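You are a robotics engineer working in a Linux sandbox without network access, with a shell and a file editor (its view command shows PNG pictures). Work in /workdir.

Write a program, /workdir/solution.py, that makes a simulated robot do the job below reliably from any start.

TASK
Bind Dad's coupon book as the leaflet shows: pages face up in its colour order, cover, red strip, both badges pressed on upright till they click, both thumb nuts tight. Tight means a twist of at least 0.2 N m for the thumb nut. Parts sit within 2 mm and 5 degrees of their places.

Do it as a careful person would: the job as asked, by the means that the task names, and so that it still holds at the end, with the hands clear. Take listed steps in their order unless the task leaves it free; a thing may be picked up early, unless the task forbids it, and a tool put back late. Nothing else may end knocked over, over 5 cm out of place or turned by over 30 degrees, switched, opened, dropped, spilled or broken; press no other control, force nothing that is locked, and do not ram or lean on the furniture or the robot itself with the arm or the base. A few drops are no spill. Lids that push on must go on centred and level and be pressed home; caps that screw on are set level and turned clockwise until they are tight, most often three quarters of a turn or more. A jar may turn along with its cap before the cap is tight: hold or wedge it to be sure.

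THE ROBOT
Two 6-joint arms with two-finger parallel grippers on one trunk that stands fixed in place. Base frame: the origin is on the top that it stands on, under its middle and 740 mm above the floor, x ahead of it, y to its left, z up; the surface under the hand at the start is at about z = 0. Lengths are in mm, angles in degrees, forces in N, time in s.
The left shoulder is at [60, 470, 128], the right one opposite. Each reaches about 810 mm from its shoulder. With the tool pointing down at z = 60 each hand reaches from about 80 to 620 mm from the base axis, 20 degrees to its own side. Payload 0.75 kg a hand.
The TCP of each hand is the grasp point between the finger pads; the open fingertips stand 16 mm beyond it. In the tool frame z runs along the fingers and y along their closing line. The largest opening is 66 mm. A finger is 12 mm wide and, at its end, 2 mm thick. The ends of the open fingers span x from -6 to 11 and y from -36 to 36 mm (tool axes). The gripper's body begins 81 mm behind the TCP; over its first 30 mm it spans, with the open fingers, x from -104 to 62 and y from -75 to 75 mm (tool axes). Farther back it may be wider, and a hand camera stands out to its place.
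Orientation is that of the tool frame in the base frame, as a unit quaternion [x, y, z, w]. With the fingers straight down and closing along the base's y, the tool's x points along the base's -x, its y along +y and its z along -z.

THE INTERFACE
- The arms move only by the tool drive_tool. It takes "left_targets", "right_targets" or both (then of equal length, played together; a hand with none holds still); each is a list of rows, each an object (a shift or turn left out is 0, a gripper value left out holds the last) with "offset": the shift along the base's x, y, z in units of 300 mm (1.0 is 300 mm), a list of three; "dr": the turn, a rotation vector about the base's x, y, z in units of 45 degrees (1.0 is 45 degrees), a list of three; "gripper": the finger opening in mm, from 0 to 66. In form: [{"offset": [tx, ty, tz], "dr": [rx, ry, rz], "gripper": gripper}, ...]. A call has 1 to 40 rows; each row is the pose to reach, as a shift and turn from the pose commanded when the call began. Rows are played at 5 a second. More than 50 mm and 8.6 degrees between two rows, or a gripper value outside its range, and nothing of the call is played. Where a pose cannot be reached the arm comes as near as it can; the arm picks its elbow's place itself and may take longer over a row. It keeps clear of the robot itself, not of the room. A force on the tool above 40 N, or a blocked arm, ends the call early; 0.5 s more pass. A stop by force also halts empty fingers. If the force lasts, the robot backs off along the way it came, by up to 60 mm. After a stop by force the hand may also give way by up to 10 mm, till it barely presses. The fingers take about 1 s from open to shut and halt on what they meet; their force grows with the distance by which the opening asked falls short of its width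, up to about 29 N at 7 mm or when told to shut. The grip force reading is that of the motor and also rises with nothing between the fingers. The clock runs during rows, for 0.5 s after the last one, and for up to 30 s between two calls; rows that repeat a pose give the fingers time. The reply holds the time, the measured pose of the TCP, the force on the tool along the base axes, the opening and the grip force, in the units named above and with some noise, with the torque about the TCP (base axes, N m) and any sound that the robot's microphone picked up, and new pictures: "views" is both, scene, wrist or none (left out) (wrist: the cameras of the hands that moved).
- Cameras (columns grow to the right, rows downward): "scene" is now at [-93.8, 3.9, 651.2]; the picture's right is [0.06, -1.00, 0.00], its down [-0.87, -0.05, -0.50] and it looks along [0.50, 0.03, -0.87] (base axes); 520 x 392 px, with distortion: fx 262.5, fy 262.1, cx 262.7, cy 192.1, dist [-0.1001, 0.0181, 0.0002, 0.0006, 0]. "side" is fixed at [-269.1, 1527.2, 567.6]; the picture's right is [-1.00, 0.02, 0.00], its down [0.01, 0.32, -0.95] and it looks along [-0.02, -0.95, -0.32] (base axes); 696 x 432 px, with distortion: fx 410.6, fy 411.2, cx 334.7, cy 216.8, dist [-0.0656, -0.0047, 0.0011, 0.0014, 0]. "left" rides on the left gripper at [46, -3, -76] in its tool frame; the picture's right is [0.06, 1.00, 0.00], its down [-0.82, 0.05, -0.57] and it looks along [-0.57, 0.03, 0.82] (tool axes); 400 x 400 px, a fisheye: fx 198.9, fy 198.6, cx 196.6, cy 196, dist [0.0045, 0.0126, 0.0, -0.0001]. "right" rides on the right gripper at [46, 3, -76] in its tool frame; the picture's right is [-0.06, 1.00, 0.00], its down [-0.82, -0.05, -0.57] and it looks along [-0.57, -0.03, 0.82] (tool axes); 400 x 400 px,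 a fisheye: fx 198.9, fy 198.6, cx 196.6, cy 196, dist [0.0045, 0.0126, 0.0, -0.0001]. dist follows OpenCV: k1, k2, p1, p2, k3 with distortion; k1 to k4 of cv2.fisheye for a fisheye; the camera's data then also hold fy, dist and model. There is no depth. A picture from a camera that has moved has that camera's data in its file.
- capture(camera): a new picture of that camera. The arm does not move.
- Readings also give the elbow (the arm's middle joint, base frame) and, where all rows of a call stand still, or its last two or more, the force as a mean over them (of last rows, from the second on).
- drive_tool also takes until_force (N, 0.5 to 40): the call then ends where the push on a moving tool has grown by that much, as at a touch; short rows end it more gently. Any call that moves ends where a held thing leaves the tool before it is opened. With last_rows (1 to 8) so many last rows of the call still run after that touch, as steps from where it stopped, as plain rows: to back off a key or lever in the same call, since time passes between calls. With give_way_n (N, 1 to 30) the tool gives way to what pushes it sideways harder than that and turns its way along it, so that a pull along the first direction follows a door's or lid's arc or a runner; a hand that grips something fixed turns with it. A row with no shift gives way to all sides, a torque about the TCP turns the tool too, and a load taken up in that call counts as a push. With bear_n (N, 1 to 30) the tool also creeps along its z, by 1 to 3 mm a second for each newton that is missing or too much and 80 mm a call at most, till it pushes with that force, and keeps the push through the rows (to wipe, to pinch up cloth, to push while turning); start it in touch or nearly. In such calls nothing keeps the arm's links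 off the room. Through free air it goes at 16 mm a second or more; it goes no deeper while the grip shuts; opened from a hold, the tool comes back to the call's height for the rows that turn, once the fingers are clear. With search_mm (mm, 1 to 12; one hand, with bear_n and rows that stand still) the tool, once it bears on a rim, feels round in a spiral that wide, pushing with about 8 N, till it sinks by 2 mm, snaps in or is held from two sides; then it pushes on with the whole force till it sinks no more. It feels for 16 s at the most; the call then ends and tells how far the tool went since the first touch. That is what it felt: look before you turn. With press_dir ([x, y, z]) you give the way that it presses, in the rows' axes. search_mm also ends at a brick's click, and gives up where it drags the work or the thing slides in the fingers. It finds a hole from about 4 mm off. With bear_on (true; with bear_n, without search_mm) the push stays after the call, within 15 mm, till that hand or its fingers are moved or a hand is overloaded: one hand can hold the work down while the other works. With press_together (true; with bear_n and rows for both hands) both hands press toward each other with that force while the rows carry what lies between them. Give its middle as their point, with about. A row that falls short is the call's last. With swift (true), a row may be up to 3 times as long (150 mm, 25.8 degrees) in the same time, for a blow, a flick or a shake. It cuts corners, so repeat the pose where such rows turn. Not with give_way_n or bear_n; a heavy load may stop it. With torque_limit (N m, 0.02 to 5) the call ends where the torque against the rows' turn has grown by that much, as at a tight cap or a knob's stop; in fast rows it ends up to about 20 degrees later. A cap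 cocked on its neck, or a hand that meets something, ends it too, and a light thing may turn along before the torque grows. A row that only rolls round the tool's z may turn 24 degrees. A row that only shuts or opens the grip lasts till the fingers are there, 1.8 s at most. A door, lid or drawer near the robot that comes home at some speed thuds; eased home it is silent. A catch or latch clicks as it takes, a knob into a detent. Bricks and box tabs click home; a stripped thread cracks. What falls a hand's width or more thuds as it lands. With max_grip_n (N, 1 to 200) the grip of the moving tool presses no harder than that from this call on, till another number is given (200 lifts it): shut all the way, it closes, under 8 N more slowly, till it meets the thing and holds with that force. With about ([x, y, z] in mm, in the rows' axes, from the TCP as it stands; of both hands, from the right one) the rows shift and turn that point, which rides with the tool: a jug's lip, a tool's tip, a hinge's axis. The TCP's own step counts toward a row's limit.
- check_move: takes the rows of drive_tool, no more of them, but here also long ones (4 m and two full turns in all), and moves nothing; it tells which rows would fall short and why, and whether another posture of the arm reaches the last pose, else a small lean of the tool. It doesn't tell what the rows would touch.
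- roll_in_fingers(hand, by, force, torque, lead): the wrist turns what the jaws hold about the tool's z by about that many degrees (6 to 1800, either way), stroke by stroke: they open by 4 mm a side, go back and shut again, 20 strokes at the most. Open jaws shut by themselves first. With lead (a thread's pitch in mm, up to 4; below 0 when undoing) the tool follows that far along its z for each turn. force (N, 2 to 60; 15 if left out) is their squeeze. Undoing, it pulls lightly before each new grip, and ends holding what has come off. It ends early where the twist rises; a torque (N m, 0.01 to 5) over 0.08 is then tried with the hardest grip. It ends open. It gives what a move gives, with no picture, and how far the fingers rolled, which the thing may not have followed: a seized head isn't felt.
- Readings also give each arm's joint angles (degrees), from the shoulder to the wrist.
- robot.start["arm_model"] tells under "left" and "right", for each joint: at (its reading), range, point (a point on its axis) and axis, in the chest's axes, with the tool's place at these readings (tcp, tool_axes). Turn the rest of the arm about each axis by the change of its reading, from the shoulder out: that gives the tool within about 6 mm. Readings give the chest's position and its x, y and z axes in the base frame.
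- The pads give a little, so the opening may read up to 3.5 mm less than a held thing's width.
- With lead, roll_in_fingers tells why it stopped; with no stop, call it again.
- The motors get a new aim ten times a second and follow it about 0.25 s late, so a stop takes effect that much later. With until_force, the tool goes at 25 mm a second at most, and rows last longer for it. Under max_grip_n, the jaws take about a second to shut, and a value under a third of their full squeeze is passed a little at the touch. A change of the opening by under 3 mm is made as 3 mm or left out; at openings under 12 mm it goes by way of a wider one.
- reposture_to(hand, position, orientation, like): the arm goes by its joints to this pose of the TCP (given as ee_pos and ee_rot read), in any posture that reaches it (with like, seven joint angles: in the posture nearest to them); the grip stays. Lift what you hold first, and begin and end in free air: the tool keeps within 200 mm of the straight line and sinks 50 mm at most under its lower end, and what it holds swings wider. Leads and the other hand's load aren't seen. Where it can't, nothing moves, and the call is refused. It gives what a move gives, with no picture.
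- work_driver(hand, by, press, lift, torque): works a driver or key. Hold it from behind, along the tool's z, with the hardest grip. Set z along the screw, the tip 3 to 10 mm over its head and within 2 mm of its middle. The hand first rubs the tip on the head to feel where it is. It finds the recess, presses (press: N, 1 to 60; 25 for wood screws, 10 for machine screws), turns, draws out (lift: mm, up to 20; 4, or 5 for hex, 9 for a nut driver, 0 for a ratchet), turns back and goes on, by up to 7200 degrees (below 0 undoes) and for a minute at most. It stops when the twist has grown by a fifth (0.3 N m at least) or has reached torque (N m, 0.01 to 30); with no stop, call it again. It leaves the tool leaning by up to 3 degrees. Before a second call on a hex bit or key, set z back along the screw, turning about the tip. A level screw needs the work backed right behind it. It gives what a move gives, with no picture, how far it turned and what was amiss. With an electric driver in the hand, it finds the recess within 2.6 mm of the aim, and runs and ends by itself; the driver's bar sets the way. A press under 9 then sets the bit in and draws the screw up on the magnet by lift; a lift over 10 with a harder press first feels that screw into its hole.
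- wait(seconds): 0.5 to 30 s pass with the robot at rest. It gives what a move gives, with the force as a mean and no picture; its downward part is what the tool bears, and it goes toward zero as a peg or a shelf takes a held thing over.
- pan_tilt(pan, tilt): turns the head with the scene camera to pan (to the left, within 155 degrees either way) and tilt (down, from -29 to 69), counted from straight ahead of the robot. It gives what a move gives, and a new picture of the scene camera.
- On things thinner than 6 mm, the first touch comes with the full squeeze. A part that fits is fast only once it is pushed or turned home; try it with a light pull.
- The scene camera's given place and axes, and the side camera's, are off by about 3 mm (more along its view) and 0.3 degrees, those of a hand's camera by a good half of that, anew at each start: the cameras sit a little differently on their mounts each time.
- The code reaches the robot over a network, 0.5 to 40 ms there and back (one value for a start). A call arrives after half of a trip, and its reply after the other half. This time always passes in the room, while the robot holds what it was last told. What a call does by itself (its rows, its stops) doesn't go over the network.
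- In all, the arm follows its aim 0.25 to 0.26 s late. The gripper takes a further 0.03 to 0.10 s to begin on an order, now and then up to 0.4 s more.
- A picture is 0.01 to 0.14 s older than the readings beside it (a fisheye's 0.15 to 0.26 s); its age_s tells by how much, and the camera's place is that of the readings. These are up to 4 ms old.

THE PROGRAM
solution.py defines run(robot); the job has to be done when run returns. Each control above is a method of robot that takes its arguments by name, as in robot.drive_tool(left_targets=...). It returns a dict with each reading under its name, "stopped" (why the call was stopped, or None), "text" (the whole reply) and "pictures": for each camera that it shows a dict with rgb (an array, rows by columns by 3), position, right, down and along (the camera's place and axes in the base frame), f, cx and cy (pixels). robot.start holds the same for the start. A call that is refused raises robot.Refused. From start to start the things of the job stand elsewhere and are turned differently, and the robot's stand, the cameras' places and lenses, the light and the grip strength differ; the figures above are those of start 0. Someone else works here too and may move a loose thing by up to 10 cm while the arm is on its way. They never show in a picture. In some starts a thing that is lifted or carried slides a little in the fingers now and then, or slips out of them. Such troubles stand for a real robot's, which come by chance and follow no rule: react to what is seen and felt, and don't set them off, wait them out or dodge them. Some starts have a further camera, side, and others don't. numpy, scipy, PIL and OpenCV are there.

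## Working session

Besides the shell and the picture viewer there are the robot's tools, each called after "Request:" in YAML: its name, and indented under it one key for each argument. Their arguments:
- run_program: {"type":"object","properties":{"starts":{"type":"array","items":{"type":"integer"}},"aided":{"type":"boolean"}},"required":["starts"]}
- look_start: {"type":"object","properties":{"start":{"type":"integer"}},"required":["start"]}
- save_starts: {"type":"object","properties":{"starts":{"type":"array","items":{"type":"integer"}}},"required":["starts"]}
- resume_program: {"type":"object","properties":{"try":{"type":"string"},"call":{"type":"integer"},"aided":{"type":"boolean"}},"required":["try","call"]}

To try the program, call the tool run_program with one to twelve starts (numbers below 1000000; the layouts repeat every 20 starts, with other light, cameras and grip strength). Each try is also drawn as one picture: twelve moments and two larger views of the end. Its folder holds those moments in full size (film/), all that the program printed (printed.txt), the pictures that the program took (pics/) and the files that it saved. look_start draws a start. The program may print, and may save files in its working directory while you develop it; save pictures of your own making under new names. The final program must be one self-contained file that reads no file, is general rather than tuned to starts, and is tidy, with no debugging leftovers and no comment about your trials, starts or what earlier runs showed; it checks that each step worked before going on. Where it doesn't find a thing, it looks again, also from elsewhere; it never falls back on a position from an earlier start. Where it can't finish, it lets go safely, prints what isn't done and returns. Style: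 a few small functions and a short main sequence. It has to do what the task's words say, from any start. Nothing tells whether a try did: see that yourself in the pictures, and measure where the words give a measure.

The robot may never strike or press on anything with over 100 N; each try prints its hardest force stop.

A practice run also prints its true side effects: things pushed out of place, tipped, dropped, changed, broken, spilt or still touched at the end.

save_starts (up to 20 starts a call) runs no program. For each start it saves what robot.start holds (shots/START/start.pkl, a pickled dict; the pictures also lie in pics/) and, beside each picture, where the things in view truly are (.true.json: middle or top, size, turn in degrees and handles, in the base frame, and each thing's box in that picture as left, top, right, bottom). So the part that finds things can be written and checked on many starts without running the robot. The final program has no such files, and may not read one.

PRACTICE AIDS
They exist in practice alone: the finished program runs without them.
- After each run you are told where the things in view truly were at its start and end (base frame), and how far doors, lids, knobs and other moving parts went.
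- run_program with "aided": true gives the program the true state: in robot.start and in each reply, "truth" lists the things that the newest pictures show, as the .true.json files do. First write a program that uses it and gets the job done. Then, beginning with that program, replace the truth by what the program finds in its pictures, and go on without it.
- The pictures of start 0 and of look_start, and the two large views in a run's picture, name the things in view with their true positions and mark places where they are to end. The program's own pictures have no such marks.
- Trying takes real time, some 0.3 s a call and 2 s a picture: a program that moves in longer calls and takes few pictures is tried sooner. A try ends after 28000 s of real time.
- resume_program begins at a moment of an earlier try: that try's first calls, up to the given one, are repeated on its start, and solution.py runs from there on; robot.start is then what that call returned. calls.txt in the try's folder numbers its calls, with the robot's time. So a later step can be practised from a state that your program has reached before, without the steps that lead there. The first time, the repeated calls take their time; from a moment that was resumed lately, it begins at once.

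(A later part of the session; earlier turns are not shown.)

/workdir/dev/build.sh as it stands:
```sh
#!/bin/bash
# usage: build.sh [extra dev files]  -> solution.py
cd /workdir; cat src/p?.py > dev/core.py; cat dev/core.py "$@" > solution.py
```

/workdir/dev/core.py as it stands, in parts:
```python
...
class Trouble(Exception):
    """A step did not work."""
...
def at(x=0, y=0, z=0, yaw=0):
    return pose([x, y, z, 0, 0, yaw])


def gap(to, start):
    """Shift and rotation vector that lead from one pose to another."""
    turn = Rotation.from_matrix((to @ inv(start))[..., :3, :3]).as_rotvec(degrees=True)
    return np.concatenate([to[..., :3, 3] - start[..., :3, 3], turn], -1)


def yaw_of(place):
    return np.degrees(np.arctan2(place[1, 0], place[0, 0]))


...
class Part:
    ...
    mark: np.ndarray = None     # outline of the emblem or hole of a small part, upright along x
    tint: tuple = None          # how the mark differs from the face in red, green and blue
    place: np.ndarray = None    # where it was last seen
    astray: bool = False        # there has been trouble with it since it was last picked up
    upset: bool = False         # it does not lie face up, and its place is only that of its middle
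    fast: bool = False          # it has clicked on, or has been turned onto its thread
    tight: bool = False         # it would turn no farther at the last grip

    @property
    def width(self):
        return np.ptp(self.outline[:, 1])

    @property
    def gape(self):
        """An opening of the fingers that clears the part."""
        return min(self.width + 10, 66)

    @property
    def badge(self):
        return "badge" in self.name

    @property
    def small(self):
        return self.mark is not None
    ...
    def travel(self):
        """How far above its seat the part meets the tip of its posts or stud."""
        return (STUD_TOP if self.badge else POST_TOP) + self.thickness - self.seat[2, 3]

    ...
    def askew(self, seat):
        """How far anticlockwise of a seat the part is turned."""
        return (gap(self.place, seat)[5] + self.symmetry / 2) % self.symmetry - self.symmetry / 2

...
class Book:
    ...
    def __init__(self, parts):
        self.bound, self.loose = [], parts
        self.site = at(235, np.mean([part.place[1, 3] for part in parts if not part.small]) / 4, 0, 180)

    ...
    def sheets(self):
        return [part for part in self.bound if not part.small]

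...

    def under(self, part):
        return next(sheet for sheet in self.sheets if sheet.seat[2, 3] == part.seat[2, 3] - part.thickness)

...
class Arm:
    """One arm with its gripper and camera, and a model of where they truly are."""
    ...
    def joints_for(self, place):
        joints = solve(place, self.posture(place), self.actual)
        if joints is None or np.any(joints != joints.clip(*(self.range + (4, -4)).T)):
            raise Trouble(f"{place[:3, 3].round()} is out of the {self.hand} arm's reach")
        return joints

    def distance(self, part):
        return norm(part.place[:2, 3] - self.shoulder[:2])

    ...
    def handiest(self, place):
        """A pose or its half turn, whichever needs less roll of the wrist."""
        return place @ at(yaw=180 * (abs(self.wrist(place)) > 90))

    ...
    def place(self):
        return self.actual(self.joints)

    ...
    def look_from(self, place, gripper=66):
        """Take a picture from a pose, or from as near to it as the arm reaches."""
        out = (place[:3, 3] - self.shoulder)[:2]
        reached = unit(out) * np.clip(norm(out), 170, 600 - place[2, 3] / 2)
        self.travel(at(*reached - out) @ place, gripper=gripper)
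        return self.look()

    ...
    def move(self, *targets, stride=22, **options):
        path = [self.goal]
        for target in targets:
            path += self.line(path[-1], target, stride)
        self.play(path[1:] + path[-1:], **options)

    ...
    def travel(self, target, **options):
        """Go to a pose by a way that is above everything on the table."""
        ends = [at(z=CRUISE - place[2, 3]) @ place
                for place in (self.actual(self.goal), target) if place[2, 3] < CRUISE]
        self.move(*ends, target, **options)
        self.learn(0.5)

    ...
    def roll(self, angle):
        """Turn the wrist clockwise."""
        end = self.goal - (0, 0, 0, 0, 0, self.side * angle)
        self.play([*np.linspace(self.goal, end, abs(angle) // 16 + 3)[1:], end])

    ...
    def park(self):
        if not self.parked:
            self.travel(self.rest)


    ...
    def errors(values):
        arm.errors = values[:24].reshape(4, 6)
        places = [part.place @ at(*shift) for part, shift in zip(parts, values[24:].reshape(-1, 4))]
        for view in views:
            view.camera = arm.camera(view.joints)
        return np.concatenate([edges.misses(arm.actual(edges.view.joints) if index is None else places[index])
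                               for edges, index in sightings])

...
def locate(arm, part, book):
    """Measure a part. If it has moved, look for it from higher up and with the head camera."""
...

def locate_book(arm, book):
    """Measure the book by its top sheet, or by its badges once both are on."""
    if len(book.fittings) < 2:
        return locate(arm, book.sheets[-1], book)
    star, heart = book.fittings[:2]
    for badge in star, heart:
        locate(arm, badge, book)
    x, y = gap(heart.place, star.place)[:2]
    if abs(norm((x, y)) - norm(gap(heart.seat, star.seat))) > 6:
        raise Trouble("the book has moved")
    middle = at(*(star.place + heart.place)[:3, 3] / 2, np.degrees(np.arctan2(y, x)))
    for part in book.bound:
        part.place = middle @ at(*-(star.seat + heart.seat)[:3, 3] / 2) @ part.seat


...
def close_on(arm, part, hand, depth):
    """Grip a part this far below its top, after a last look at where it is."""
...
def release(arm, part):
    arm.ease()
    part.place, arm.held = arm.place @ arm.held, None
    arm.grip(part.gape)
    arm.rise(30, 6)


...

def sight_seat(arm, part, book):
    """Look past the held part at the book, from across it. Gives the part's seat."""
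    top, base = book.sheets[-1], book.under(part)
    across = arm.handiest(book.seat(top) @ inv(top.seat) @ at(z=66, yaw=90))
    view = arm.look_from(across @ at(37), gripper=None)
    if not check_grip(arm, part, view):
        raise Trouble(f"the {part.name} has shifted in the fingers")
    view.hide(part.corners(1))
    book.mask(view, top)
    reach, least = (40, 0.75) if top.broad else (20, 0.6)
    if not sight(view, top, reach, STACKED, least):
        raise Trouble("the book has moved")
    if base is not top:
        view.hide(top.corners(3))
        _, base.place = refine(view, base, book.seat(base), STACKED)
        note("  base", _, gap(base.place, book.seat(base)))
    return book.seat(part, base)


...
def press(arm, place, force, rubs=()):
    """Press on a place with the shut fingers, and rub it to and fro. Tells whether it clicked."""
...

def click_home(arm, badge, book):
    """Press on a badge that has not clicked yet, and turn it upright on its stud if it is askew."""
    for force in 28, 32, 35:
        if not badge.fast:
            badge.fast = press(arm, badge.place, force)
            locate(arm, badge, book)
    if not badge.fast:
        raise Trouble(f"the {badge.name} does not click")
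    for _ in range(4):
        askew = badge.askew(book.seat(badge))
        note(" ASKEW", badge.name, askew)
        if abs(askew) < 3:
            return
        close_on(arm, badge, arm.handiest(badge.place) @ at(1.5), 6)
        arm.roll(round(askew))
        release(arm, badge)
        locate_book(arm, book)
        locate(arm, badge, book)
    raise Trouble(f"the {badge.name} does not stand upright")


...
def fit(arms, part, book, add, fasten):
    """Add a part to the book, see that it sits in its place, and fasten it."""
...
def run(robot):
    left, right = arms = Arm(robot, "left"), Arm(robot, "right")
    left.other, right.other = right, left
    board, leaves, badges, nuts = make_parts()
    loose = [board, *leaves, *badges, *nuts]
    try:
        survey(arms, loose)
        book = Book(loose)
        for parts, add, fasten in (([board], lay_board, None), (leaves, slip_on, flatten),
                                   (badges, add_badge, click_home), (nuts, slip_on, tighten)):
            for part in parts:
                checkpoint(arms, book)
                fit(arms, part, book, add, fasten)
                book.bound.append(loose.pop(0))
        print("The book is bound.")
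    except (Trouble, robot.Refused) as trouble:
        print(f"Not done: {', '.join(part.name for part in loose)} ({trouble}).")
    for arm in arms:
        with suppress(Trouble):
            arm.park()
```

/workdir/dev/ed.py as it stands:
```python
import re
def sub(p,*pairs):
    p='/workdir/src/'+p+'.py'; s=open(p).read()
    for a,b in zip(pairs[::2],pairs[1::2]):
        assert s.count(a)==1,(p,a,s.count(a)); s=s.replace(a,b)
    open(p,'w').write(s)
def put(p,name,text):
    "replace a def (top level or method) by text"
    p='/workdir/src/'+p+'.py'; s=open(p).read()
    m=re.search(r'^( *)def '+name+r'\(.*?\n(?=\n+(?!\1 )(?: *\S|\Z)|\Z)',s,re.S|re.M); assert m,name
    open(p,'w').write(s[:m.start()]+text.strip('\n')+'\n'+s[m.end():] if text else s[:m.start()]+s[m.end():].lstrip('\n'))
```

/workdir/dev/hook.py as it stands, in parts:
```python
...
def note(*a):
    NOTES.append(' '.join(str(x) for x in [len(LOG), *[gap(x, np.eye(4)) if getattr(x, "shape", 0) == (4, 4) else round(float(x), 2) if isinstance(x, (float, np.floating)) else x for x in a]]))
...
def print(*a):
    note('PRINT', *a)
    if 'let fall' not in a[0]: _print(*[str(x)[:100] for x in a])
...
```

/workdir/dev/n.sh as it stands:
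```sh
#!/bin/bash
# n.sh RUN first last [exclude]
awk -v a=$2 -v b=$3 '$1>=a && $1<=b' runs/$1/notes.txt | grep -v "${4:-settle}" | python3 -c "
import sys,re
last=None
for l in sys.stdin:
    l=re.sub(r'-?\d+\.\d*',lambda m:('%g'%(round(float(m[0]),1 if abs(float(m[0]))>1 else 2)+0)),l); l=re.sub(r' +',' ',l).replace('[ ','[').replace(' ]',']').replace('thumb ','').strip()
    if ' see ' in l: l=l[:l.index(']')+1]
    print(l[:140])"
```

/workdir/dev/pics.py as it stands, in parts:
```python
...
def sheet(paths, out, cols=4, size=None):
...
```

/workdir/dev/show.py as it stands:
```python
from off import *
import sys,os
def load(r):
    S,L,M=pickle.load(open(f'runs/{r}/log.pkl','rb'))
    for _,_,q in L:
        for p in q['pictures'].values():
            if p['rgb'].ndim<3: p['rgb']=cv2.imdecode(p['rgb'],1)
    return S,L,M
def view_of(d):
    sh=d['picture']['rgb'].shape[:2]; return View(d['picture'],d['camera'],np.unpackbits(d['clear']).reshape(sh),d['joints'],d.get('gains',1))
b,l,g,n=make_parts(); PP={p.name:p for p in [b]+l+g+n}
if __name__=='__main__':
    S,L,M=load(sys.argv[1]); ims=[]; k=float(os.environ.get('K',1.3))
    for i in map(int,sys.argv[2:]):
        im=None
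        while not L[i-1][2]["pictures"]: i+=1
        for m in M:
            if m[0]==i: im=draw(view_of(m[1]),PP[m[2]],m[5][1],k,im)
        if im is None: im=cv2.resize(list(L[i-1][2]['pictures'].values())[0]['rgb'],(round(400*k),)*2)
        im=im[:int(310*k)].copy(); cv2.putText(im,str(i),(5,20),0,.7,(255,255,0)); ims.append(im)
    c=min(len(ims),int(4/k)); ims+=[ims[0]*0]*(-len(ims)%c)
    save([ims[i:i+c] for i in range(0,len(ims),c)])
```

View /workdir/v/a.png

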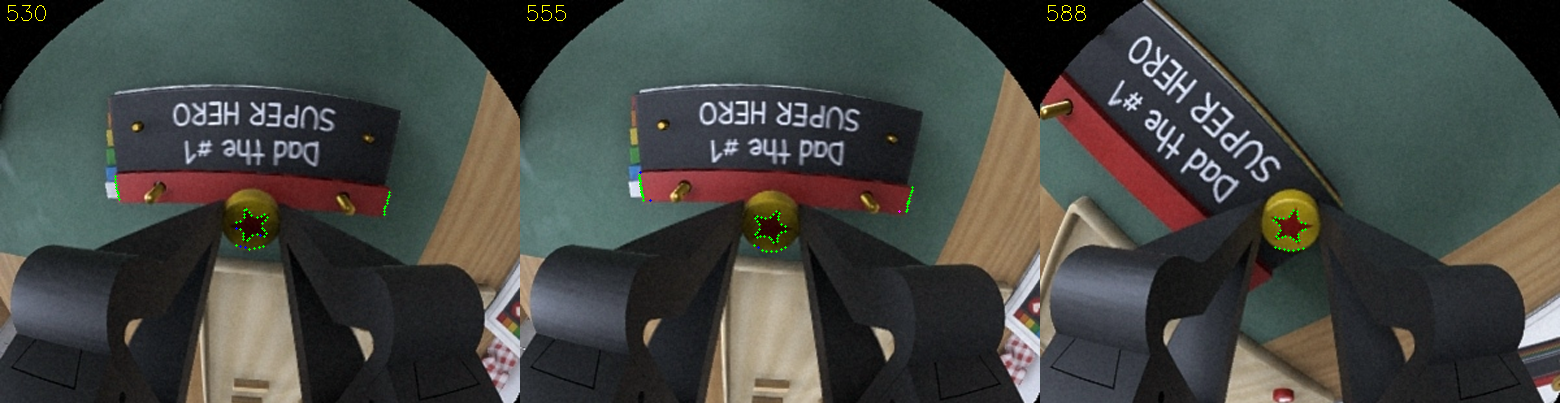

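```bash
cd /workdir && dev/n.sh 051_start152 184 298 'sink\|facing\|settle\|see yellow' | cut -c1-110 | head -70; cat dev/moved.py | head -30
```

```text
184 gripped yellow page 56.8 [-0.64 -0.69 9.5 0.21 0.15 179.9]
187 held yellow page 0.96 [-0.7 -0.06 1.5 -1.6 1.1 -179.9]
187 see orange page 0.98 0.94 [233.2 2.3 14.6 -0.05 -0.05 179.9]
187 see orange page 0.98 0.94 [233.2 2.3 14.6 -0.05 -0.05 179.9]
190 STOPPED stopped in row 10 (right hand): the held thing left the tool; the commanded pose is now the measur
190 PRINT yellow page: stopped in row 10 (right hand): the held thing left the tool
192 ===== yellow page left 450.5
197 measured yellow page 0.96 [234.7 1.7 36.6] 179.3 [-0.12 27]
204 took yellow page 23.4 [1.3 4.2 -3.1 -0.25 44 174.1] [-1.6, 4.7, 14.2]
209 ease [-1.6, -4.4, 7.5] [76.9 200.5 31.3]
215 measured yellow page 0.97 [74.7 200.9 3.2] -88.8 [0.42 -0.05]
217 see orange page -0.37 0.32 [233.5 4.7 25.7 0 -0.02 -179.6]
217 see orange page 0.98 0.93 [239.8 -35.5 15.1 0 -0.01 -179.2]
219 see orange page 0.97 0.97 [239.8 -35.5 14.8 -0.05 -0.02 -179.2]
219 see orange page 0.97 0.97 [239.8 -35.5 14.8 -0.05 -0.02 -179.2]
219 measured orange page 0.96 [239.8 -35.5 15] -179.2 [0.08 0.04]
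219 SEATED? yellow page [-165.1 236.4 -14.8 0 0 -89.5]
226 ease [-1, -2.7, 4.1] [75.7 199.2 0.97]
227 gripped yellow page 56.8 [-1.5 -0.68 2.5 0.27 -0.17 179.9]
228 STOPPED stopped in row 5 (left hand): the held thing left the tool; the commanded pose is now the measured
228 PRINT yellow page: stopped in row 5 (left hand): the held thing left the tool
230 ===== yellow page left 540.7
234 measured yellow page 0.97 [75.4 198.8 3.3] 91.4 [0 0.3]
236 see orange page 0.93 0.95 [240 -35.4 14.9 0.03 -0.03 -179.1]
236 see orange page 0.93 0.95 [240 -35.4 14.9 0.03 -0.03 -179.1]
238 see orange page 0.95 0.96 [240.1 -35.3 14.8 0.01 -0.05 -179.2]
238 see orange page 0.95 0.96 [240.1 -35.3 14.8 0.01 -0.05 -179.2]
238 measured orange page 0.95 [240.1 -35.3 14.9] -179.2 [0.03 0.08]
238 SEATED? yellow page [-164.7 234.1 -14.6 0 0 -89.5]
245 ease [0, -3.8, 4.5] [74.9 212.9 0.89]
246 gripped yellow page 56.8 [14.2 0.04 2.4 0.68 -0.27 179.7]
249 held yellow page 0.95 [14 -0.21 2.2 0.3 -0.09 179.6]
249 see orange page 0.91 0.92 [240.1 -35.5 14.9 0.02 -0.05 -179.1]
249 see orange page 0.91 0.92 [240.1 -35.5 14.9 0.02 -0.05 -179.1]
255 held yellow page 0.95 [13.9 0.06 2.3 0.99 0.84 179.6]
255 PROBE yellow page -0.01 [0.54 -2.2 -0.48 -1.1 0.09 -0.09]
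258 held yellow page 0.96 [14 -0.21 2.2 0.63 -0.13 179.7]
258 see orange page 0.89 0.92 [240.6 -36.7 14.9 0.04 -0.1 -179.2]
258 see orange page 0.89 0.92 [240.6 -36.7 14.9 0.04 -0.1 -179.2]
263 held yellow page 0.95 [13.9 0.02 2.3 1.2 0.48 179.6]
263 PROBE yellow page 0.16 [0.34 -2 -0.27 -0.66 -0.26 -0.24]
266 held yellow page 0.95 [13.9 -0.11 1.2 4.2 -0.03 179.8]
266 see orange page 0.91 0.88 [240.8 -37.4 14.8 0.06 -0.15 -179.1]
266 see orange page 0.91 0.88 [240.8 -37.4 14.8 0.06 -0.15 -179.1]
276 held yellow page 0.95 [13.9 0 1.4 4.5 -0.09 179.7]
276 PROBE yellow page 0.41 [0.51 -2.6 -0.03 -0.92 -0.17 -0.01]
279 held yellow page 0.96 [13.9 -0.13 1.2 4.2 -0.08 179.8]
279 see orange page 0.89 0.9 [240.8 -38.2 15 0.07 -0.2 -179]
279 see orange page 0.89 0.9 [240.8 -38.2 15 0.07 -0.2 -179]
288 held yellow page 1 [13.7 -0.04 -0.56 10.6 -0.32 179.5]
288 PROBE yellow page -6.8 [0.51 0.48 -10 0.07 4.1 -0.13]
297 measured yellow page 0.97 [242.2 -37.4 18] -178.5 [0.28 0.11]
297 SEATED? yellow page [1.3 0.86 0 0 0 0.46]
298 covers -1
298 LIFT yellow page 0 [1.3 0.86 0 0 0 0.46]
298 CHECKPOINT 4
298 ===== green page left 687
import sys,glob,re,numpy as np
vec=lambda l:np.array(l[l.index('[')+1:l.index(']')].split(),float)
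for f in sorted(glob.glob(f'runs/{sys.argv[1]}_start*/notes.txt')):
    first={};done=set()
    for l in open(f):
        m=re.match(r'(\d+) +(scene|measured) ([a-z ]+?) [\d.-]+ \[',l)
        if not m or m[3] in done: continue
        v=vec(l)[:2]
        if m[3] in first and np.linalg.norm(v-first[m[3]])>14: print(f[9:17],m[1],m[2],m[3],first[m[3]],v)
        first[m[3]]=v
        if m[2]=='measured': done.add(m[3])
```

```bash
cd /workdir && cat dev/off.py | head -30; PYTHONPATH=$PYTHONPATH:dev python3 - <<'EOF'
from show import *
S,L,M=pickle.load(open('runs/051_start152/log.pkl','rb'))
class R: start=S
a=Arm(R,'left')
print(a.range)
for err in (0,1,-1):
  a.errors[1]=np.array([0,1.5,1.5,3,3,3])*err
  for z in (20,50,70,100,120,150,190,220):
    ok=[]
    for r in range(100,760,5):
        try: a.joints_for(at(*(a.shoulder[:2]+r*np.array([np.cos(1.25),-np.sin(1.25)])),z,-90)); ok.append(r)
        except Trouble: pass
    print(err,z,min(ok),max(ok),600-z/2, a.joints_for(at(*(a.shoulder[:2]+max(ok)*np.array([np.cos(1.25),-np.sin(1.25)])),z,-90)).round())
EOF
```

```text
from core import *
import pickle,time
np.set_printoptions(precision=2,suppress=True,linewidth=200)
class Fake:
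    def __init__(s,start): s.start=start
    def capture(s,camera): return s.next
    def drive_tool(s,**k): return s.next
def setup(s):
    st,L=pickle.load(open(f'runs/004_start{s}/log.pkl','rb'))
    board,leaves,badges,nuts=make_parts(); parts=[board]+leaves+[badges[0],nuts[0],badges[1],nuts[1]]
    for p,t in zip(parts,st['truth']):
        p.place=at(*t['centre'][:2],t['foot_top_z'][0]+p.thickness,t['yaw'])@at(-6*('page' in p.name))
    rb=Fake(st); out=[]
    for h in('left','right'):
        A=Arm(rb,h); V=[]
        for l in L:
            if l['tag']=='cal' and l['h']==h: rb.next=l['r']; V.append(A.look())
        out.append((A,V))
    return parts,out
def cal(s):
    parts,out=setup(s); E=pickle.load(open('dev/E.pkl','rb'))
    for A,V in out:
        A.errors=E[s,A.hand]
        for v in V: v.camera=A.camera(v.joints)
    return parts,out
def save(rows,name='v/a.png'): cv2.imwrite(name,np.vstack([np.hstack(r) for r in rows]).clip(0,255).astype(np.uint8)[:,:,::-1])
def draw(v,p,T,k=2,im=None):
    if im is None: im=cv2.resize(v.picture['rgb'],None,fx=k,fy=k,interpolation=cv2.INTER_CUBIC)
    e=trace(v,p,T,2); m=e.misses(T)
    for uv,n,d in zip(v.pixels(carry(T,e.points)),e.across,m):
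[[-175.  175.]
 [-104.   70.]
 [   2.  178.]
 [-175.  175.]
 [-105.  126.]
 [-175.  175.]]
0 20 100 595 590.0 [ 72.  65.  18.  -0.  97. -18.]
0 50 100 585 575.0 [ 72.  58.  26.  -0.  96. -18.]
0 70 100 580 565.0 [ 72.  57.  25.  -0.  98. -18.]
0 100 100 575 550.0 [ 72.  58.  17.  -0. 105. -18.]
0 120 100 565 540.0 [ 72.  52.  24.  -0. 104. -18.]
0 150 100 555 525.0 [ 72.  51.  20.  -0. 109. -18.]
0 190 100 535 505.0 [ 72.  46.  23.  -0. 112. -18.]
0 220 100 520 490.0 [ 72.  44.  19.  -0. 117. -18.]
1 20 100 595 590.0 [ 72.  64.  16.  -3.  94. -21.]
1 50 100 585 575.0 [ 72.  57.  24.  -3.  93. -21.]
1 70 100 580 565.0 [ 72.  55.  24.  -3.  95. -21.]
1 100 100 575 550.0 [ 72.  56.  16.  -3. 102. -21.]
1 120 100 565 540.0 [ 72.  51.  23.  -3. 101. -21.]
1 150 100 555 525.0 [ 72.  50.  19.  -3. 106. -21.]
1 190 100 535 505.0 [ 72.  44.  21.  -3. 109. -21.]
1 220 100 520 490.0 [ 72.  43.  18.  -3. 114. -21.]
-1 20 100 590 590.0 [ 72.  62.  29.   3.  95. -15.]
-1 50 100 585 575.0 [ 72.  60.  27.   3.  99. -15.]
-1 70 100 580 565.0 [ 72.  58.  27.   3. 101. -15.]
-1 100 100 575 550.0 [ 72.  59.  19.   3. 108. -15.]
-1 120 100 565 540.0 [ 72.  54.  26.   3. 107. -15.]
-1 150 100 555 525.0 [ 72.  53.  22.   3. 112. -15.]
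-1 190 100 535 505.0 [ 72.  47.  24.   3. 115. -15.]
-1 220 100 520 490.0 [ 72.  46.  21.   3. 120. -15.]
```

```bash
cd /workdir && for r in 029 030 031 032 034 035 045 046 051; do python3 dev/moved.py $r; done | cut -c1-120 | head -40; python3 - <<'EOF'
import glob,re,numpy as np
for f in sorted(glob.glob('/workdir/runs/0*/notes.txt')):
    if int(f[14:17])<29: continue
    last=None; pos=None; n=0
    for l in open(f):
        if m:=re.match(r'(\d+)\s+measured (.*?) ([\d.]+) \[(.*?)\]',l): pos=np.array(m[4].split(),float)
        if m:=re.match(r'(\d+)\s+SEATED\? (\w+ page|cover) \[(.*?)\]',l):
            seat=pos[:2]-np.array(m[3].split(),float)[:2]
            if np.linalg.norm(np.array(m[3].split(),float)[:2])<7:
                if last is not None and np.linalg.norm(seat-last)>12: print(f[14:-10],m[1],m[2],last,seat)
                last=seat
EOF
```

```text
start24/ 776 measured second thumb nut [ 349. -152.] [ 259.3  -190.84]
start25/ 3 scene cover [ 258. -108.] [ 360. -430.]
start25/ 3 scene back board [ 370. -436.] [ 272. -112.]
start25/ 19 scene back board [ 272. -112.] [ 370. -436.]
start25/ 19 scene cover [ 360. -430.] [ 258. -108.]
start25/ 19 scene cover [ 258. -108.] [ 362. -430.]
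start25/ 19 scene back board [ 370. -436.] [ 272. -112.]
start37/ 615 measured second thumb nut [ 329. -164.] [ 265.76 -179.95]
start39/ 465 measured first thumb nut [ 273. -167.] [ 294.4  -257.62]
start41/ 3 scene cover [240. -64.] [ 350. -322.]
start41/ 3 scene back board [ 358. -326.] [256. -66.]
start43/ 19 scene first thumb nut [ 344. -155.] [ 191. -306.]
start43/ 19 scene second thumb nut [ 191. -306.] [ 344. -155.]
start45/ 19 scene first thumb nut [ 352. -268.] [ 242. -272.]
start45/ 19 scene second thumb nut [ 242. -273.] [ 352. -268.]
start45/ 466 measured heart badge [ 457. -268.] [ 391.04 -337.21]
start47/ 440 measured first thumb nut [ 295. -280.] [ 348.56 -268.26]
start47/ 746 measured second thumb nut [ 350. -269.] [ 293.66 -279.34]
start48/ 467 measured first thumb nut [ 295. -167.] [ 347.49 -167.45]
start48/ 765 measured second thumb nut [ 349. -169.] [ 293.64 -165.43]
start51/ 413 measured first thumb nut [ 288. -166.] [ 345.86 -167.72]
start51/ 709 measured second thumb nut [ 347. -166.] [ 287.57 -167.64]
start53/ 758 measured second thumb nut [ 338. -158.] [ 400.66 -168.02]
start58/ 458 measured first thumb nut [ 183. -186.] [ 178.37 -119.74]
start74/ 19 scene first thumb nut [ 246. -171.] [ 336. -152.]
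start74/ 19 scene second thumb nut [ 337. -153.] [ 246. -171.]
029_start24 445 white page [239.01   9.72] [240.06  -5.25]
031_start62 188 orange page [234.94   5.19] [238.17 -22.65]
035_start116 333 orange page [234.06   5.  ] [137.96 -18.88]
038_start101 60 red page [235.18   0.27] [238.55 -19.3 ]
039_start107 255 yellow page [236.83 -40.96] [232.89 -78.25]
042_start102 56 green page [235.73   6.85] [237.89 -14.76]
043_start112 191 orange page [234.25   3.38] [238.06 -17.08]
043_start112 333 green page [232.36 -23.92] [229.27 -86.18]
043_start113 223 orange page [233.06  -7.86] [233.47 -20.23]
043_start113 628 cover [235.12 -13.89] [230.81 -26.93]
051_start152 297 yellow page [234.9    3.49] [240.85 -38.21]
```

```bash
cd /workdir && dev/n.sh 035_start116 95 340 'sink\|facing\|settle\| see \|ease' | grep "=====\|PRINT\|took\|SEATED\|measured red" | cut -c1-110 | head -40; cat runs/035_start116/printed.txt | tail -4;  cat runs/039_start107/printed.txt | tail -4; python3 - <<'EOF'
import glob,pickle
d={}
for f in glob.glob('/workdir/runs/0[345]*/check.pkl'):
    c=pickle.load(open(f,'rb'))
    if 0 in c: d[int(f.split('start')[1].split('/')[0])%20]=round(c[0]['site'][1][3])
print(sorted(d.items()))
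EOF
```

```text
95 measured red page 0.95 [235.1 2.5 24.4] 179.8 [-0.02 20.8]
95 SEATED? red page [1.1 -2.5 14 -21.3 0.02 -0.23]
107 measured red page 0.95 [235.3 2.9 10.8] 179.8 [0.13 -0.26]
107 ===== orange page left 255.1
115 measured red page 0.95 [234.9 3.1 11] 179.8 [-0.17 -0.06]
115 SEATED? orange page [146.3 220.7 7.3 0 0 -179.6]
127 PRINT orange page: let fall
129 ===== orange page right 94.1
134 SEATED? orange page [12.5 -18.2 1 0 0 96.8]
145 PRINT orange page: something beside the orange page is in the way
145 ===== orange page right 340.1
205 PRINT orange page: the orange page is not to be seen
205 ===== orange page right 475.9
265 PRINT orange page: the orange page is not to be seen
265 ===== orange page right 616.6
303 measured red page 0.48 [138.1 -18.5 9.8] -161.9 [1.5 -0.69]
305 measured red page 0.75 [137.7 -18.4 11.1] -161.6 [0.24 0.25]
305 SEATED? orange page [8 -4 -0.07 0 0 95.1]
333 SEATED? orange page [0.26 -0.61 0.02 0 0 0.01]
333 ===== yellow page right 759.5
second thumb nut: the right hand does not come to rest where it should
second thumb nut: the right hand does not come to rest where it should
second thumb nut: the right hand does not come to rest where it should
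Not done: second thumb nut (the second thumb nut does not get into its place).
green page: [ 232. -117.   70.] is out of the left arm's reach
green page: [ 232. -117.   70.] is out of the left arm's reach
green page: [ 232. -118.   70.] is out of the left arm's reach
Not done: green page, blue page, white page, cover, strip, star badge, heart badge, first thumb nut,
[(0, 19), (1, -1), (2, 5), (3, 8), (4, 9), (5, -20), (6, 4), (7, -37), (8, 4), (9, 6), (10, 16), (11, 3), (12, 3), (13, 2), (14, 4), (15, -18), (16, 5), (17, 7), (18, 5), (19, 5)]
```

```bash
cd /workdir && python3 - <<'EOF'
import glob,re,numpy as np,pickle
for f in sorted(glob.glob('/workdir/runs/0*/notes.txt')):
    if int(f[14:17])<31: continue
    n=int(f.split('start')[1].split('/')[0])
    prev=''; out=[]
    for l in open(f):
        if 'held' in prev and ' see ' in l and l.split()[0]==prev.split()[0]:
            m=re.match(r'\d+\s+see (.*?) (?:-?[\d.]+ )?([\d.]+) \[(.*?)\]',l)
            if 'star' in prev: out.append((m[2], np.array(m[3].split(),float)[:2].round().tolist()))
        prev=l
    if out and (n%20 in (5,7,15) or float(out[0][0])<0.85): print(f[14:-10],n%20,out[:3])
for s in (147,145,152,140):
    r=glob.glob(f'/workdir/runs/0[45]*_start{s}')[0]
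    S=pickle.load(open(r+'/log.pkl','rb'))[0]
    print(s,[np.round(S['arm_model'][h]['point'][1]) for h in ('left','right')], S['chest position'])
EOF
```

```text
043_start105 5 [('1.0', [238.0, -46.0])]
043_start115 15 [('1.0', [247.0, -36.0])]
045_start125 5 [('0.85', [241.0, -47.0])]
045_start127 7 [('1.0', [237.0, -43.0])]
046_start135 15 [('1.0', [243.0, -42.0])]
051_start145 5 [('1.0', [242.0, -50.0])]
051_start147 7 [('0.98', [242.0, -37.0])]
051_start152 12 [('0.6', [243.0, -62.0]), ('0.6', [243.0, -62.0]), ('0.8', [243.0, -62.0])]
147 [array([ 60., 470.,   0.]), array([  60., -470.,    0.])] [0.1, -0.2, 127.9]
145 [array([ 60., 470.,   0.]), array([  60., -470.,    0.])] [-0.0, 0.0, 127.8]
152 [array([ 60., 470.,   0.]), array([  60., -470.,    0.])] [-0.0, 0.0, 128.0]
140 [array([ 60., 470.,   0.]), array([  60., -470.,    0.])] [-0.0, 0.0, 128.1]
```

```bash
cd /workdir && PYTHONPATH=$PYTHONPATH:dev python3 - <<'EOF'
from ed import *
sub('p1','if not part.small]) / 4, 0, 180)','if not part.small]) / 6, 0, 180)',
'''    def under(self, part):
''','''    @property
    def displaced(self):
        """Whether it has been pushed off its site, where both hands reach it."""
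        top = self.sheets[-1]
        return any(abs(gap(top.place, self.site @ top.seat))[[0, 1, 5]] > (35, 20, 20))

    def under(self, part):
''')
sub('p3','600 - place[2, 3] / 2','606 - place[2, 3] / 2')
sub('p5','''def sight_seat(''','''def slide_back(arms, book):
    """Take the whole stack by its sides, and slide it back to its site."""
    arm = min(arms, key=lambda arm: arm.distance(book.sheets[-1]))
    arm.other.park()
    locate_book(arm, book)
    *_, top = (sheet for sheet in book.sheets if sheet.broad)
    top.place = book.seat(top)
    hand = arm.handiest(top.place)
    arm.travel(hand @ at(z=40))
    try:
        close_on(arm, top, hand, top.seat[2, 3] - 4)
        arm.move(book.site @ top.seat @ inv(arm.held), stride=3)
        note(" SLID", gap(arm.place @ arm.held, book.site @ top.seat), arm.reply[arm.hand + "_ft_force"])
    finally:
        if arm.held is not None:
            release(arm, top)


def sight_seat(''','''                locate_book(arm, book)
            if not (part.fast''','''                locate_book(arm, book)
                if apart and book.displaced and attempt % 3 < 2:
                    slide_back(arms, book)
                    continue
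            if not (part.fast''')
EOF
python3 dev/resume.py 051_start152 9; python3 - <<'EOF'
import pickle
for r in '051_start152','043_start112','039_start107':
    c=pickle.load(open(f'/workdir/runs/{r}/check.pkl','rb')); print(r,{k:v['call'] for k,v in c.items()})
EOF
ls runs/035_start116; UPTO=10 python3 dev/resume.py 051_start152 9
```

```text
resume at call 509
051_start152 {0: 34, 1: 56, 2: 133, 3: 167, 4: 298, 5: 335, 6: 384, 7: 428, 8: 464, 9: 509, 10: 595, 11: 631, 12: 952}
043_start112 {0: 34, 1: 56, 2: 102, 3: 192, 4: 253, 5: 334, 6: 370}
039_start107 {0: 34, 1: 72, 2: 125, 3: 159, 4: 256}
calls.txt
check.pkl
film
film.png
log.pkl
notes.txt
pics
printed.txt
solution.py
resume at call 509
```

Request:
resume_program:
  try: "051_start152"
  call: 509

```text
start 152: the program ran to its end; ended at 1301 s after 72 calls; force stops 0; side effects: none; picture: runs/052_start152/film.png
truly, at the start (base frame, mm): book back board middle [282.0, 6.0, 23.0], turned 163.0 degrees; coupon page middle [340.0, 351.0, 20.0], turned -91.0 degrees; coupon page middle [375.0, 212.0, 20.0], turned -1.0 degrees; coupon page middle [445.0, -331.0, 20.0], turned -90.0 degrees; coupon page middle [250.0, 352.0, 20.0], turned -91.0 degrees; coupon page middle [265.0, -331.0, 20.0], turned -90.0 degrees; coupon page middle [430.0, 350.0, 20.0], turned -91.0 degrees; book front board middle [355.0, -325.0, 22.0], turned -90.0 degrees; spine strip middle [355.0, -218.0, 21.0], turned 0.0 degrees; star badge middle [239.0, 213.0, 11.0], turned -91.0 degrees; thumb nut middle [294.0, -164.0, 13.0], turned 28.0 degrees; heart badge middle [455.0, -167.0, 11.0], turned -90.0 degrees; thumb nut middle [350.0, -167.0, 13.0], turned -90.0 degrees; page tray middle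 [340.0, 307.0, 9.0], turned -91.0 degrees; coupon book leaflet middle [618.0, 28.0, 133.0], turned -90.0 degrees; cover tray middle [355.0, -280.0, 9.0], turned -90.0 degrees
truly, at the end (base frame, mm): book back board middle [230.0, -4.0, 23.0], turned 179.0 degrees; coupon page middle [230.0, -4.0, 9.0], turned 179.0 degrees; coupon page middle [231.0, -3.0, 12.0], turned 178.0 degrees; coupon page middle [231.0, -4.0, 15.0], turned 178.0 degrees; coupon page middle [231.0, -4.0, 18.0], turned 179.0 degrees; coupon page middle [231.0, -4.0, 21.0], turned 179.0 degrees; coupon page middle [231.0, -3.0, 24.0], turned 178.0 degrees; book front board middle [236.0, -4.0, 29.0], turned 178.0 degrees; spine strip middle [236.0, -23.0, 31.0], turned 178.0 degrees; star badge middle [291.0, 6.0, 33.0], turned 179.0 degrees; thumb nut middle [294.0, -164.0, 13.0], turned 28.0 degrees; thumb nut middle [350.0, -167.0, 13.0], turned -90.0 degrees; cover tray middle [355.0, -280.0, 9.0], turned -90.0 degrees; coupon book leaflet middle [618.0, 28.0, 133.0], turned -90.0 degrees; page tray middle [340.0, 307.0, 9.0], turned -91.0 degrees; oak dispenser base middle [335.0, -40.0, -280.0], turned -90.0 degrees
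truly, parts that move: blue gift mailer right front ear turns from 90 (shut) to 0 (open) degrees: -0 at the start, -0 to -0 on the way, -0 at the end; blue gift mailer front wall turns from 90 (shut) to 0 (open) degrees: 0 at the start, 0 to 0 on the way, 0 at the end
```

```bash
cd /workdir && dev/n.sh 052_start152 0 200 'settle\|facing\|see star' | head -70
```

```text
0 CHECKPOINT 9
0 ===== star badge left 1141.4
5 measured star badge 1 [242.1 218.8 15.1] -0.84 [-0.03 0]
7 see strip 0.92 1 [243.3 -62 34.1 0 0.01 -175.7]
7 see strip 0.92 1 [243.3 -61.9 34.2 0 0.01 -175.6]
9 see strip 1 1 [242.9 -61.6 34 0.02 0 -176.3]
9 see strip 1 1 [242.9 -61.6 34 0.02 0 -176.3]
9 measured strip 0.97 [243.1 -61.6 34.4] -176.3 [0.06 0.01]
12 see strip 1 1 [240.9 -63.8 33.9 0 0.01 -175.5]
12 see strip 1 1 [240.9 -63.8 33.9 0 0.01 -175.5]
14 see strip 1 1 [240.8 -63.8 34.2 0 0 -175.7]
14 see strip 1 1 [240.8 -63.8 34.2 0 0 -175.7]
14 measured strip 1 [240.8 -63.8 34] -175.6 [-0.04 0]
17 see cover 0.19 0.91 [238.1 -45.2 28.5 -0.04 0.05 -175.5]
17 see cover 0.18 0.9 [238.1 -45.2 28.5 -0.03 0.07 -175.5]
20 sink 33.6 0.05 4.8
21 sink 20.2 0.62 3.9
22 sink 5.7 0.12 3.7
24 gripped cover 57.4 [-1.4 1.7 24.1 -0.26 0.51 -179.7]
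25 SLID [1.1 -1 -0.41 -0.28 -0.35 -0.35] [-5.6, -13.7, -0.4]
27 ===== star badge left 1170.1
32 measured star badge 1 [242.2 218.7 14.3] -0.62 [-0.03 0]
34 see strip -1 0.33 [247.7 -139.8 58.2 -0.03 -0.01 -157.9]
34 see strip 1 1 [239.6 -16.3 34.1 -0.01 -0.01 179.2]
36 see strip 1 1 [239.2 -16.3 34.1 0 0 179]
36 see strip 1 1 [239.2 -16.3 34.1 0 0 179]
36 measured strip 1 [239.4 -16.3 34.1] 179.1 [-0.03 0]
36 SEATED? star badge [-51.7 203.8 -23.7 0 0 90.2]
41 sink 14.7 0.19 4.3
43 gripped star badge 21.1 [0.43 0.22 6.6 0.04 0.38 89.1]
44 held star badge 0.95 [1.8 0.15 6.6 0.05 0.39 89.7]
47 held star badge 0.97 [1.8 0.12 6.6 0.06 0.4 89.1]
47 see strip 0.92 1 [239.9 -16.3 34 0 0 179.1]
47 see strip 0.92 1 [239.9 -16.3 34 0 0 179.1]
47 base 0.97 [-1.2 -0.95 -0.06 -0.02 0 0.23]
51 sink 8.1 -0.9 2.7
52 sink 5.9 5 11.7
53 held star badge 0.92 [1.5 0.12 7 0.06 0.4 89.2]
53 PROBE star badge -1.2 [1.4 -1.8 -1.2 -0.7 -0.27 0.04]
56 held star badge 1 [1.4 0.2 7 0.01 0.39 74.1]
56 see strip 0.94 1 [239.9 -16.9 34.1 0 0 178.7]
56 see strip 0.94 1 [239.9 -16.9 34.1 0 0 178.7]
56 base 0.97 [-1.2 -0.86 0.01 0 0 0.34]
61 sink 9.4 0.37 4
62 sink 3.5 3.9 9.5
63 sink 3.2 7 12.9
64 held star badge 0.97 [1.2 0.15 7.5 0.01 0.39 73.7]
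64 PROBE star badge -3.6 [0.84 -1.3 -3.6 -0.49 -0.36 -0.48]
65 TEXT heard: snap
65 bear 17 [-0.7, 0.8, 14.1] [295.3 12.3 29.8]
66 ease [-2.9, 5.2, 5.6] [295.3 12.3 30]
68 PRESSED True
72 measured star badge 1 [294.5 12.4 38.4] -91.2 [-0.01 -0.01]
72 SEATED? star badge [-0.2 -1.5 0.22 0 0 0.17]
72 ASKEW star badge 0.17
```

```bash
cd /workdir && PYTHONPATH=$PYTHONPATH:dev python3 - <<'EOF'
from ed import *
sub('p1','''    def under(self, part):
''','''    def set_at(self, place):
        for part in self.bound:
            part.place = place @ part.seat

    def under(self, part):
''')
sub('p4','''    for part in book.bound:
        part.place = middle @ at(*-(star.seat + heart.seat)[:3, 3] / 2) @ part.seat
''','''    book.set_at(middle @ at(*-(star.seat + heart.seat)[:3, 3] / 2))
''')
sub('p5','''inv(arm.held), stride=3)
        note(" SLID"''','''inv(arm.held), stride=3)
        book.set_at(book.site)
        note(" SLID"''')
EOF
cat > dev/x12.py <<'EOF'


def tighten(arm, nut, book):
    pass
EOF
python3 dev/resume.py 051_start152 12 dev/x12.py
```

```text
resume at call 952
```

Request:
resume_program:
  try: "051_start152"
  call: 952

```text
start 152: the program ran to its end; ended at 2097 s after 79 calls; force stops 0; side effects: none; picture: runs/053_start152/film.png
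truly, at the start (base frame, mm): book back board middle [282.0, 6.0, 23.0], turned 163.0 degrees; coupon page middle [340.0, 351.0, 20.0], turned -91.0 degrees; coupon page middle [375.0, 212.0, 20.0], turned -1.0 degrees; coupon page middle [445.0, -331.0, 20.0], turned -90.0 degrees; coupon page middle [250.0, 352.0, 20.0], turned -91.0 degrees; coupon page middle [265.0, -331.0, 20.0], turned -90.0 degrees; coupon page middle [430.0, 350.0, 20.0], turned -91.0 degrees; book front board middle [355.0, -325.0, 22.0], turned -90.0 degrees; spine strip middle [355.0, -218.0, 21.0], turned 0.0 degrees; star badge middle [239.0, 213.0, 11.0], turned -91.0 degrees; thumb nut middle [294.0, -164.0, 13.0], turned 28.0 degrees; heart badge middle [455.0, -167.0, 11.0], turned -90.0 degrees; thumb nut middle [350.0, -167.0, 13.0], turned -90.0 degrees; page tray middle [340.0, 307.0, 9.0], turned -91.0 degrees; coupon book leaflet middle [618.0, 28.0, 133.0], turned -90.0 degrees; cover tray middle [355.0, -280.0, 9.0], turned -90.0 degrees
truly, at the end (base frame, mm): book back board middle [230.0, 1.0, 23.0], turned 180.0 degrees; coupon page middle [230.0, 1.0, 10.0], turned -180.0 degrees; coupon page middle [231.0, 1.0, 12.0], turned 180.0 degrees; coupon page middle [231.0, 1.0, 15.0], turned 180.0 degrees; coupon page middle [231.0, 0.0, 18.0], turned 180.0 degrees; coupon page middle [231.0, 0.0, 21.0], turned 180.0 degrees; coupon page middle [231.0, 1.0, 24.0], turned 179.0 degrees; book front board middle [236.0, 1.0, 30.0], turned 180.0 degrees; spine strip middle [236.0, -19.0, 31.0], turned 179.0 degrees; star badge middle [289.0, 13.0, 35.0], turned -171.0 degrees; thumb nut middle [191.0, -19.0, 46.0], turned 113.0 degrees; heart badge middle [181.0,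 14.0, 35.0], turned -138.0 degrees; thumb nut middle [281.0, -19.0, 41.0], turned -121.0 degrees; page tray middle [340.0, 307.0, 9.0], turned -91.0 degrees; cover tray middle [355.0, -280.0, 9.0], turned -90.0 degrees; red t-shirt middle [629.0, 410.0, 35.0], its own corners (two of the hem, then the upper outer ends) [[548.0, 415.0, 2.0], [624.0, 433.0, 1.0], [645.0, 312.0, 1.0], [568.0, 483.0, 3.0]], the middle of its top edge [721.0, 357.0, 2.0], 17% lying open
truly, parts that move: blue gift mailer right front ear turns from 90 (shut) to 0 (open) degrees: -0 at the start, -0 to -0 on the way, -0 at the end; blue gift mailer front wall turns from 90 (shut) to 0 (open) degrees: 0 at the start, 0 to 0 on the way, 0 at the end
The book is bound.
```

```bash
cd /workdir && dev/n.sh 053_start152 0 200 'settle\|facing\|see star\|see heart\|see second' | head -70; UPTO=6 python3 dev/resume.py 043_start112 5
```

```text
0 CHECKPOINT 12
0 ===== second nut right 1924.2
6 measured second nut 0.99 [296.1 -160.2 19.3] -1 [-0.01 0]
8 hub 26.2 51.4
12 measured star badge 1 [292.6 -32.8 40.3] -83.5 [0.01 -0.01]
16 measured heart badge 1 [184 -26.2 36.6] -49.4 [0.03 0]
20 measured star badge 1 [292.6 -32.7 39.4] -83.5 [0 -0.01]
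24 measured heart badge 0.97 [184 -26.3 38.3] -50.1 [0.03 0]
27 see cover -0.08 0.72 [238 -42 30.2 0.33 0.08 176.7]
27 see cover -0.08 0.72 [238 -42 30.2 0.33 0.08 176.7]
29 sink 32.6 0 2.8
30 sink 18.9 0.26 3.3
31 sink 6.3 1.6 4.2
33 gripped cover 57.4 [-0.28 -0.54 25.4 1 0.12 179.7]
34 SLID [1.6 -0.15 0.83 -0.33 -0.19 -0.08] [-5.3, -13.9, -0.7]
36 ===== second nut right 2002
40 measured second nut 0.96 [296.1 -160.4 19.6] -1.1 [0 0]
42 hub 26.6 51.8
46 measured star badge 1 [290.4 16.7 39.9] -80.2 [0 -0.01]
50 measured heart badge 0.99 [181.7 17 38.4] -46.9 [0.03 0]
50 SEATED? second nut [105.2 -145.4 -29.5 0 0 179]
56 sink 19.8 0.11 4.2
57 sink 6 0.38 3.8
59 gripped second nut 23.6 [-1.7 -0.2 11.6 -0.06 0.04 89]
60 held second nut 0.93 [-1.6 -0.01 11.8 -0.07 0.03 89.1]
63 held second nut 0.93 [-1.7 -0.09 11.9 -0.07 0.04 89.2]
63 see strip 1 0.8 [236.7 -15.8 35 0 0 179.4]
63 see strip 1 0.8 [236.7 -15.8 35 0 0 179.4]
67 sink 8.8 -0.2 3.5
69 held second nut 0.93 [-1.9 -0.05 12.4 0 -0.01 -1.6]
69 PROBE second nut -6.7 [1.1 -0.92 -6.7 0.06 -0.08 -1.6]
69 sink 6.4 0.12 4.1
70 sink 3 3.1 9.2
71 sink 2.9 6.1 15.3
72 ease [0.1, -0.3, 6.8] [194.7 -15.6 39.4]
78 measured second nut 0.99 [191.9 -15.4 53.8] 179.4 [0 0]
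78 SEATED? second nut [0.19 -0.13 4.8 0 0 0]
78 PRINT The book is bound.
resume at call 334
```

Request:
resume_program:
  try: "043_start112"
  call: 334

```text
start 112: the program ran to its end; ended at 858 s after 60 calls; force stops 0; side effects: none; picture: runs/054_start112/film.png
truly, at the start (base frame, mm): book back board middle [282.0, 6.0, 23.0], turned 163.0 degrees; coupon page middle [340.0, 351.0, 20.0], turned -91.0 degrees; coupon page middle [375.0, 212.0, 20.0], turned -1.0 degrees; coupon page middle [445.0, -331.0, 20.0], turned -90.0 degrees; coupon page middle [250.0, 352.0, 20.0], turned -91.0 degrees; coupon page middle [265.0, -331.0, 20.0], turned -90.0 degrees; coupon page middle [430.0, 350.0, 20.0], turned -91.0 degrees; book front board middle [355.0, -325.0, 22.0], turned -90.0 degrees; spine strip middle [355.0, -218.0, 21.0], turned 0.0 degrees; star badge middle [239.0, 213.0, 11.0], turned -91.0 degrees; thumb nut middle [294.0, -164.0, 13.0], turned 28.0 degrees; heart badge middle [455.0, -167.0, 11.0], turned -90.0 degrees; thumb nut middle [350.0, -167.0, 13.0], turned -90.0 degrees; cover tray middle [355.0, -280.0, 9.0], turned -90.0 degrees; page tray middle [340.0, 307.0, 9.0], turned -91.0 degrees; coupon book leaflet middle [618.0, 28.0, 133.0], turned -90.0 degrees
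truly, at the end (base frame, mm): book back board middle [228.0, 2.0, 23.0], turned 179.0 degrees; coupon page middle [229.0, 2.0, 10.0], turned 179.0 degrees; coupon page middle [228.0, 2.0, 13.0], turned 180.0 degrees; coupon page middle [227.0, 2.0, 16.0], turned -180.0 degrees; coupon page middle [228.0, 2.0, 19.0], turned 180.0 degrees; coupon page middle [228.0, 2.0, 22.0], turned 180.0 degrees; coupon page middle [430.0, 350.0, 20.0], turned -91.0 degrees; book front board middle [355.0, -325.0, 22.0], turned -90.0 degrees; spine strip middle [355.0, -218.0, 21.0], turned 0.0 degrees; star badge middle [239.0, 213.0, 11.0], turned -91.0 degrees; thumb nut middle [294.0, -164.0, 13.0], turned 28.0 degrees; thumb nut middle [350.0, -167.0, 13.0], turned -90.0 degrees; page tray middle [340.0, 307.0, 9.0], turned -91.0 degrees; cover tray middle [355.0, -280.0, 9.0], turned -90.0 degrees; coupon book leaflet middle [618.0, 28.0, 133.0], turned -90.0 degrees; red t-shirt middle [629.0, 410.0, 35.0], its own corners (two of the hem, then the upper outer ends) [[548.0, 415.0, 2.0], [624.0, 433.0, 1.0], [645.0, 312.0, 1.0], [568.0, 483.0, 3.0]], the middle of its top edge [721.0, 357.0, 2.0], 17% lying open
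```

```bash
cd /workdir && dev/n.sh 054_start112 0 200 'settle\|facing\| see ' | head -70
```

```text
0 CHECKPOINT 5
0 ===== blue page right 731.3
4 measured blue page 0.97 [269.7 -325.6 21.5] -89.9 [0.13 0.34]
8 measured green page 0.97 [229.3 -86.2 20.4] -178.6 [-0.09 0.05]
12 measured green page 0.97 [229.6 -86.2 20.3] -178.7 [-0.05 -0.04]
18 sink 24.2 0.53 3.8
19 sink 10.8 1.2 5
21 gripped green page 57.6 [-0.76 -0.03 16.8 0.14 0.08 179.8]
22 SLID [3.2 -1.6 0 -0.01 -0.4 -0.12] [-4.6, -11.7, 1]
24 ===== blue page right 782.4
28 measured blue page 0.97 [269.4 -325.5 21.7] -89.8 [0.47 0.51]
32 measured green page 0.97 [238.5 1.9 19.8] 179.8 [-0.04 -0.05]
32 SEATED? blue page [30.9 -327.5 -1.1 0 0 90.4]
37 sink 19.8 2.9 5.3
38 sink 6.1 3.2 5
40 gripped blue page 56.8 [-0.79 -1.1 9.1 0.63 0.5 179.9]
43 held blue page 0.96 [-0.74 0.1 9.3 0.41 0.12 179.9]
49 sink 6.9 -2.1 2.8
50 sink 2.5 0.48 3.4
52 held blue page 0.95 [-1 0 9.2 -0.05 0.2 179.9]
52 PROBE blue page -7.6 [0.29 -0.87 -8.1 -0.13 -0.59 0.2]
52 sink 11.2 -0.04 3.7
59 measured blue page 0.97 [238.8 1.1 22.9] -179.9 [-0.35 0.22]
59 SEATED? blue page [0.24 -0.55 0.04 0 0 0.17]
60 covers -1
60 LIFT blue page 0.04 [0.24 -0.55 0.04 0 0 0.17]
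```

```bash
cd /workdir && PYTHONPATH=$PYTHONPATH:dev python3 - <<'EOF'
from ed import *
put('p5','click_home','''def straighten(arm, badge, book):
    """If a badge is askew, turn it on its stud, in steps that keep the fingers clear of the nuts."""
    for _ in range(12):
        locate_book(arm, book)
        locate(arm, badge, book)
        turn = round(np.clip(badge.askew(book.seat(badge)), -16, 16))
        note(" ASKEW", badge.name, badge.askew(book.seat(badge)))
        if abs(turn) < 3:
            return
        hand = arm.handiest(at(*badge.place[:3, 3], yaw_of(book.seat(badge)) + turn / 2))
        close_on(arm, badge, hand @ at(1.5), 6)
        arm.roll(turn)
        release(arm, badge)
    raise Trouble(f"the {badge.name} does not stand upright")


def click_home(arm, badge, book):
    """Press on a badge that has not clicked yet, and see that it stands upright."""
    for force in 28, 32, 35:
        badge.fast = badge.fast or press(arm, badge.place, force)
    if not badge.fast:
        raise Trouble(f"the {badge.name} does not click")
    straighten(arm, badge, book)
''')
sub('p5','''        print("The book is bound.")
''','''        for badge in badges:    # holding the book by them can turn them
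            fit(arms, badge, book, add_badge, straighten)
        print("The book is bound.")
''','''print(f"Not done: {', '.join(part.name for part in loose)} ({trouble}).")''',
'''print(f"Not done: {', '.join(part.name for part in loose or badges)} ({trouble}).")''')
EOF
python3 dev/resume.py 051_start152 12 dev/x12.py
```

```text
resume at call 952
```

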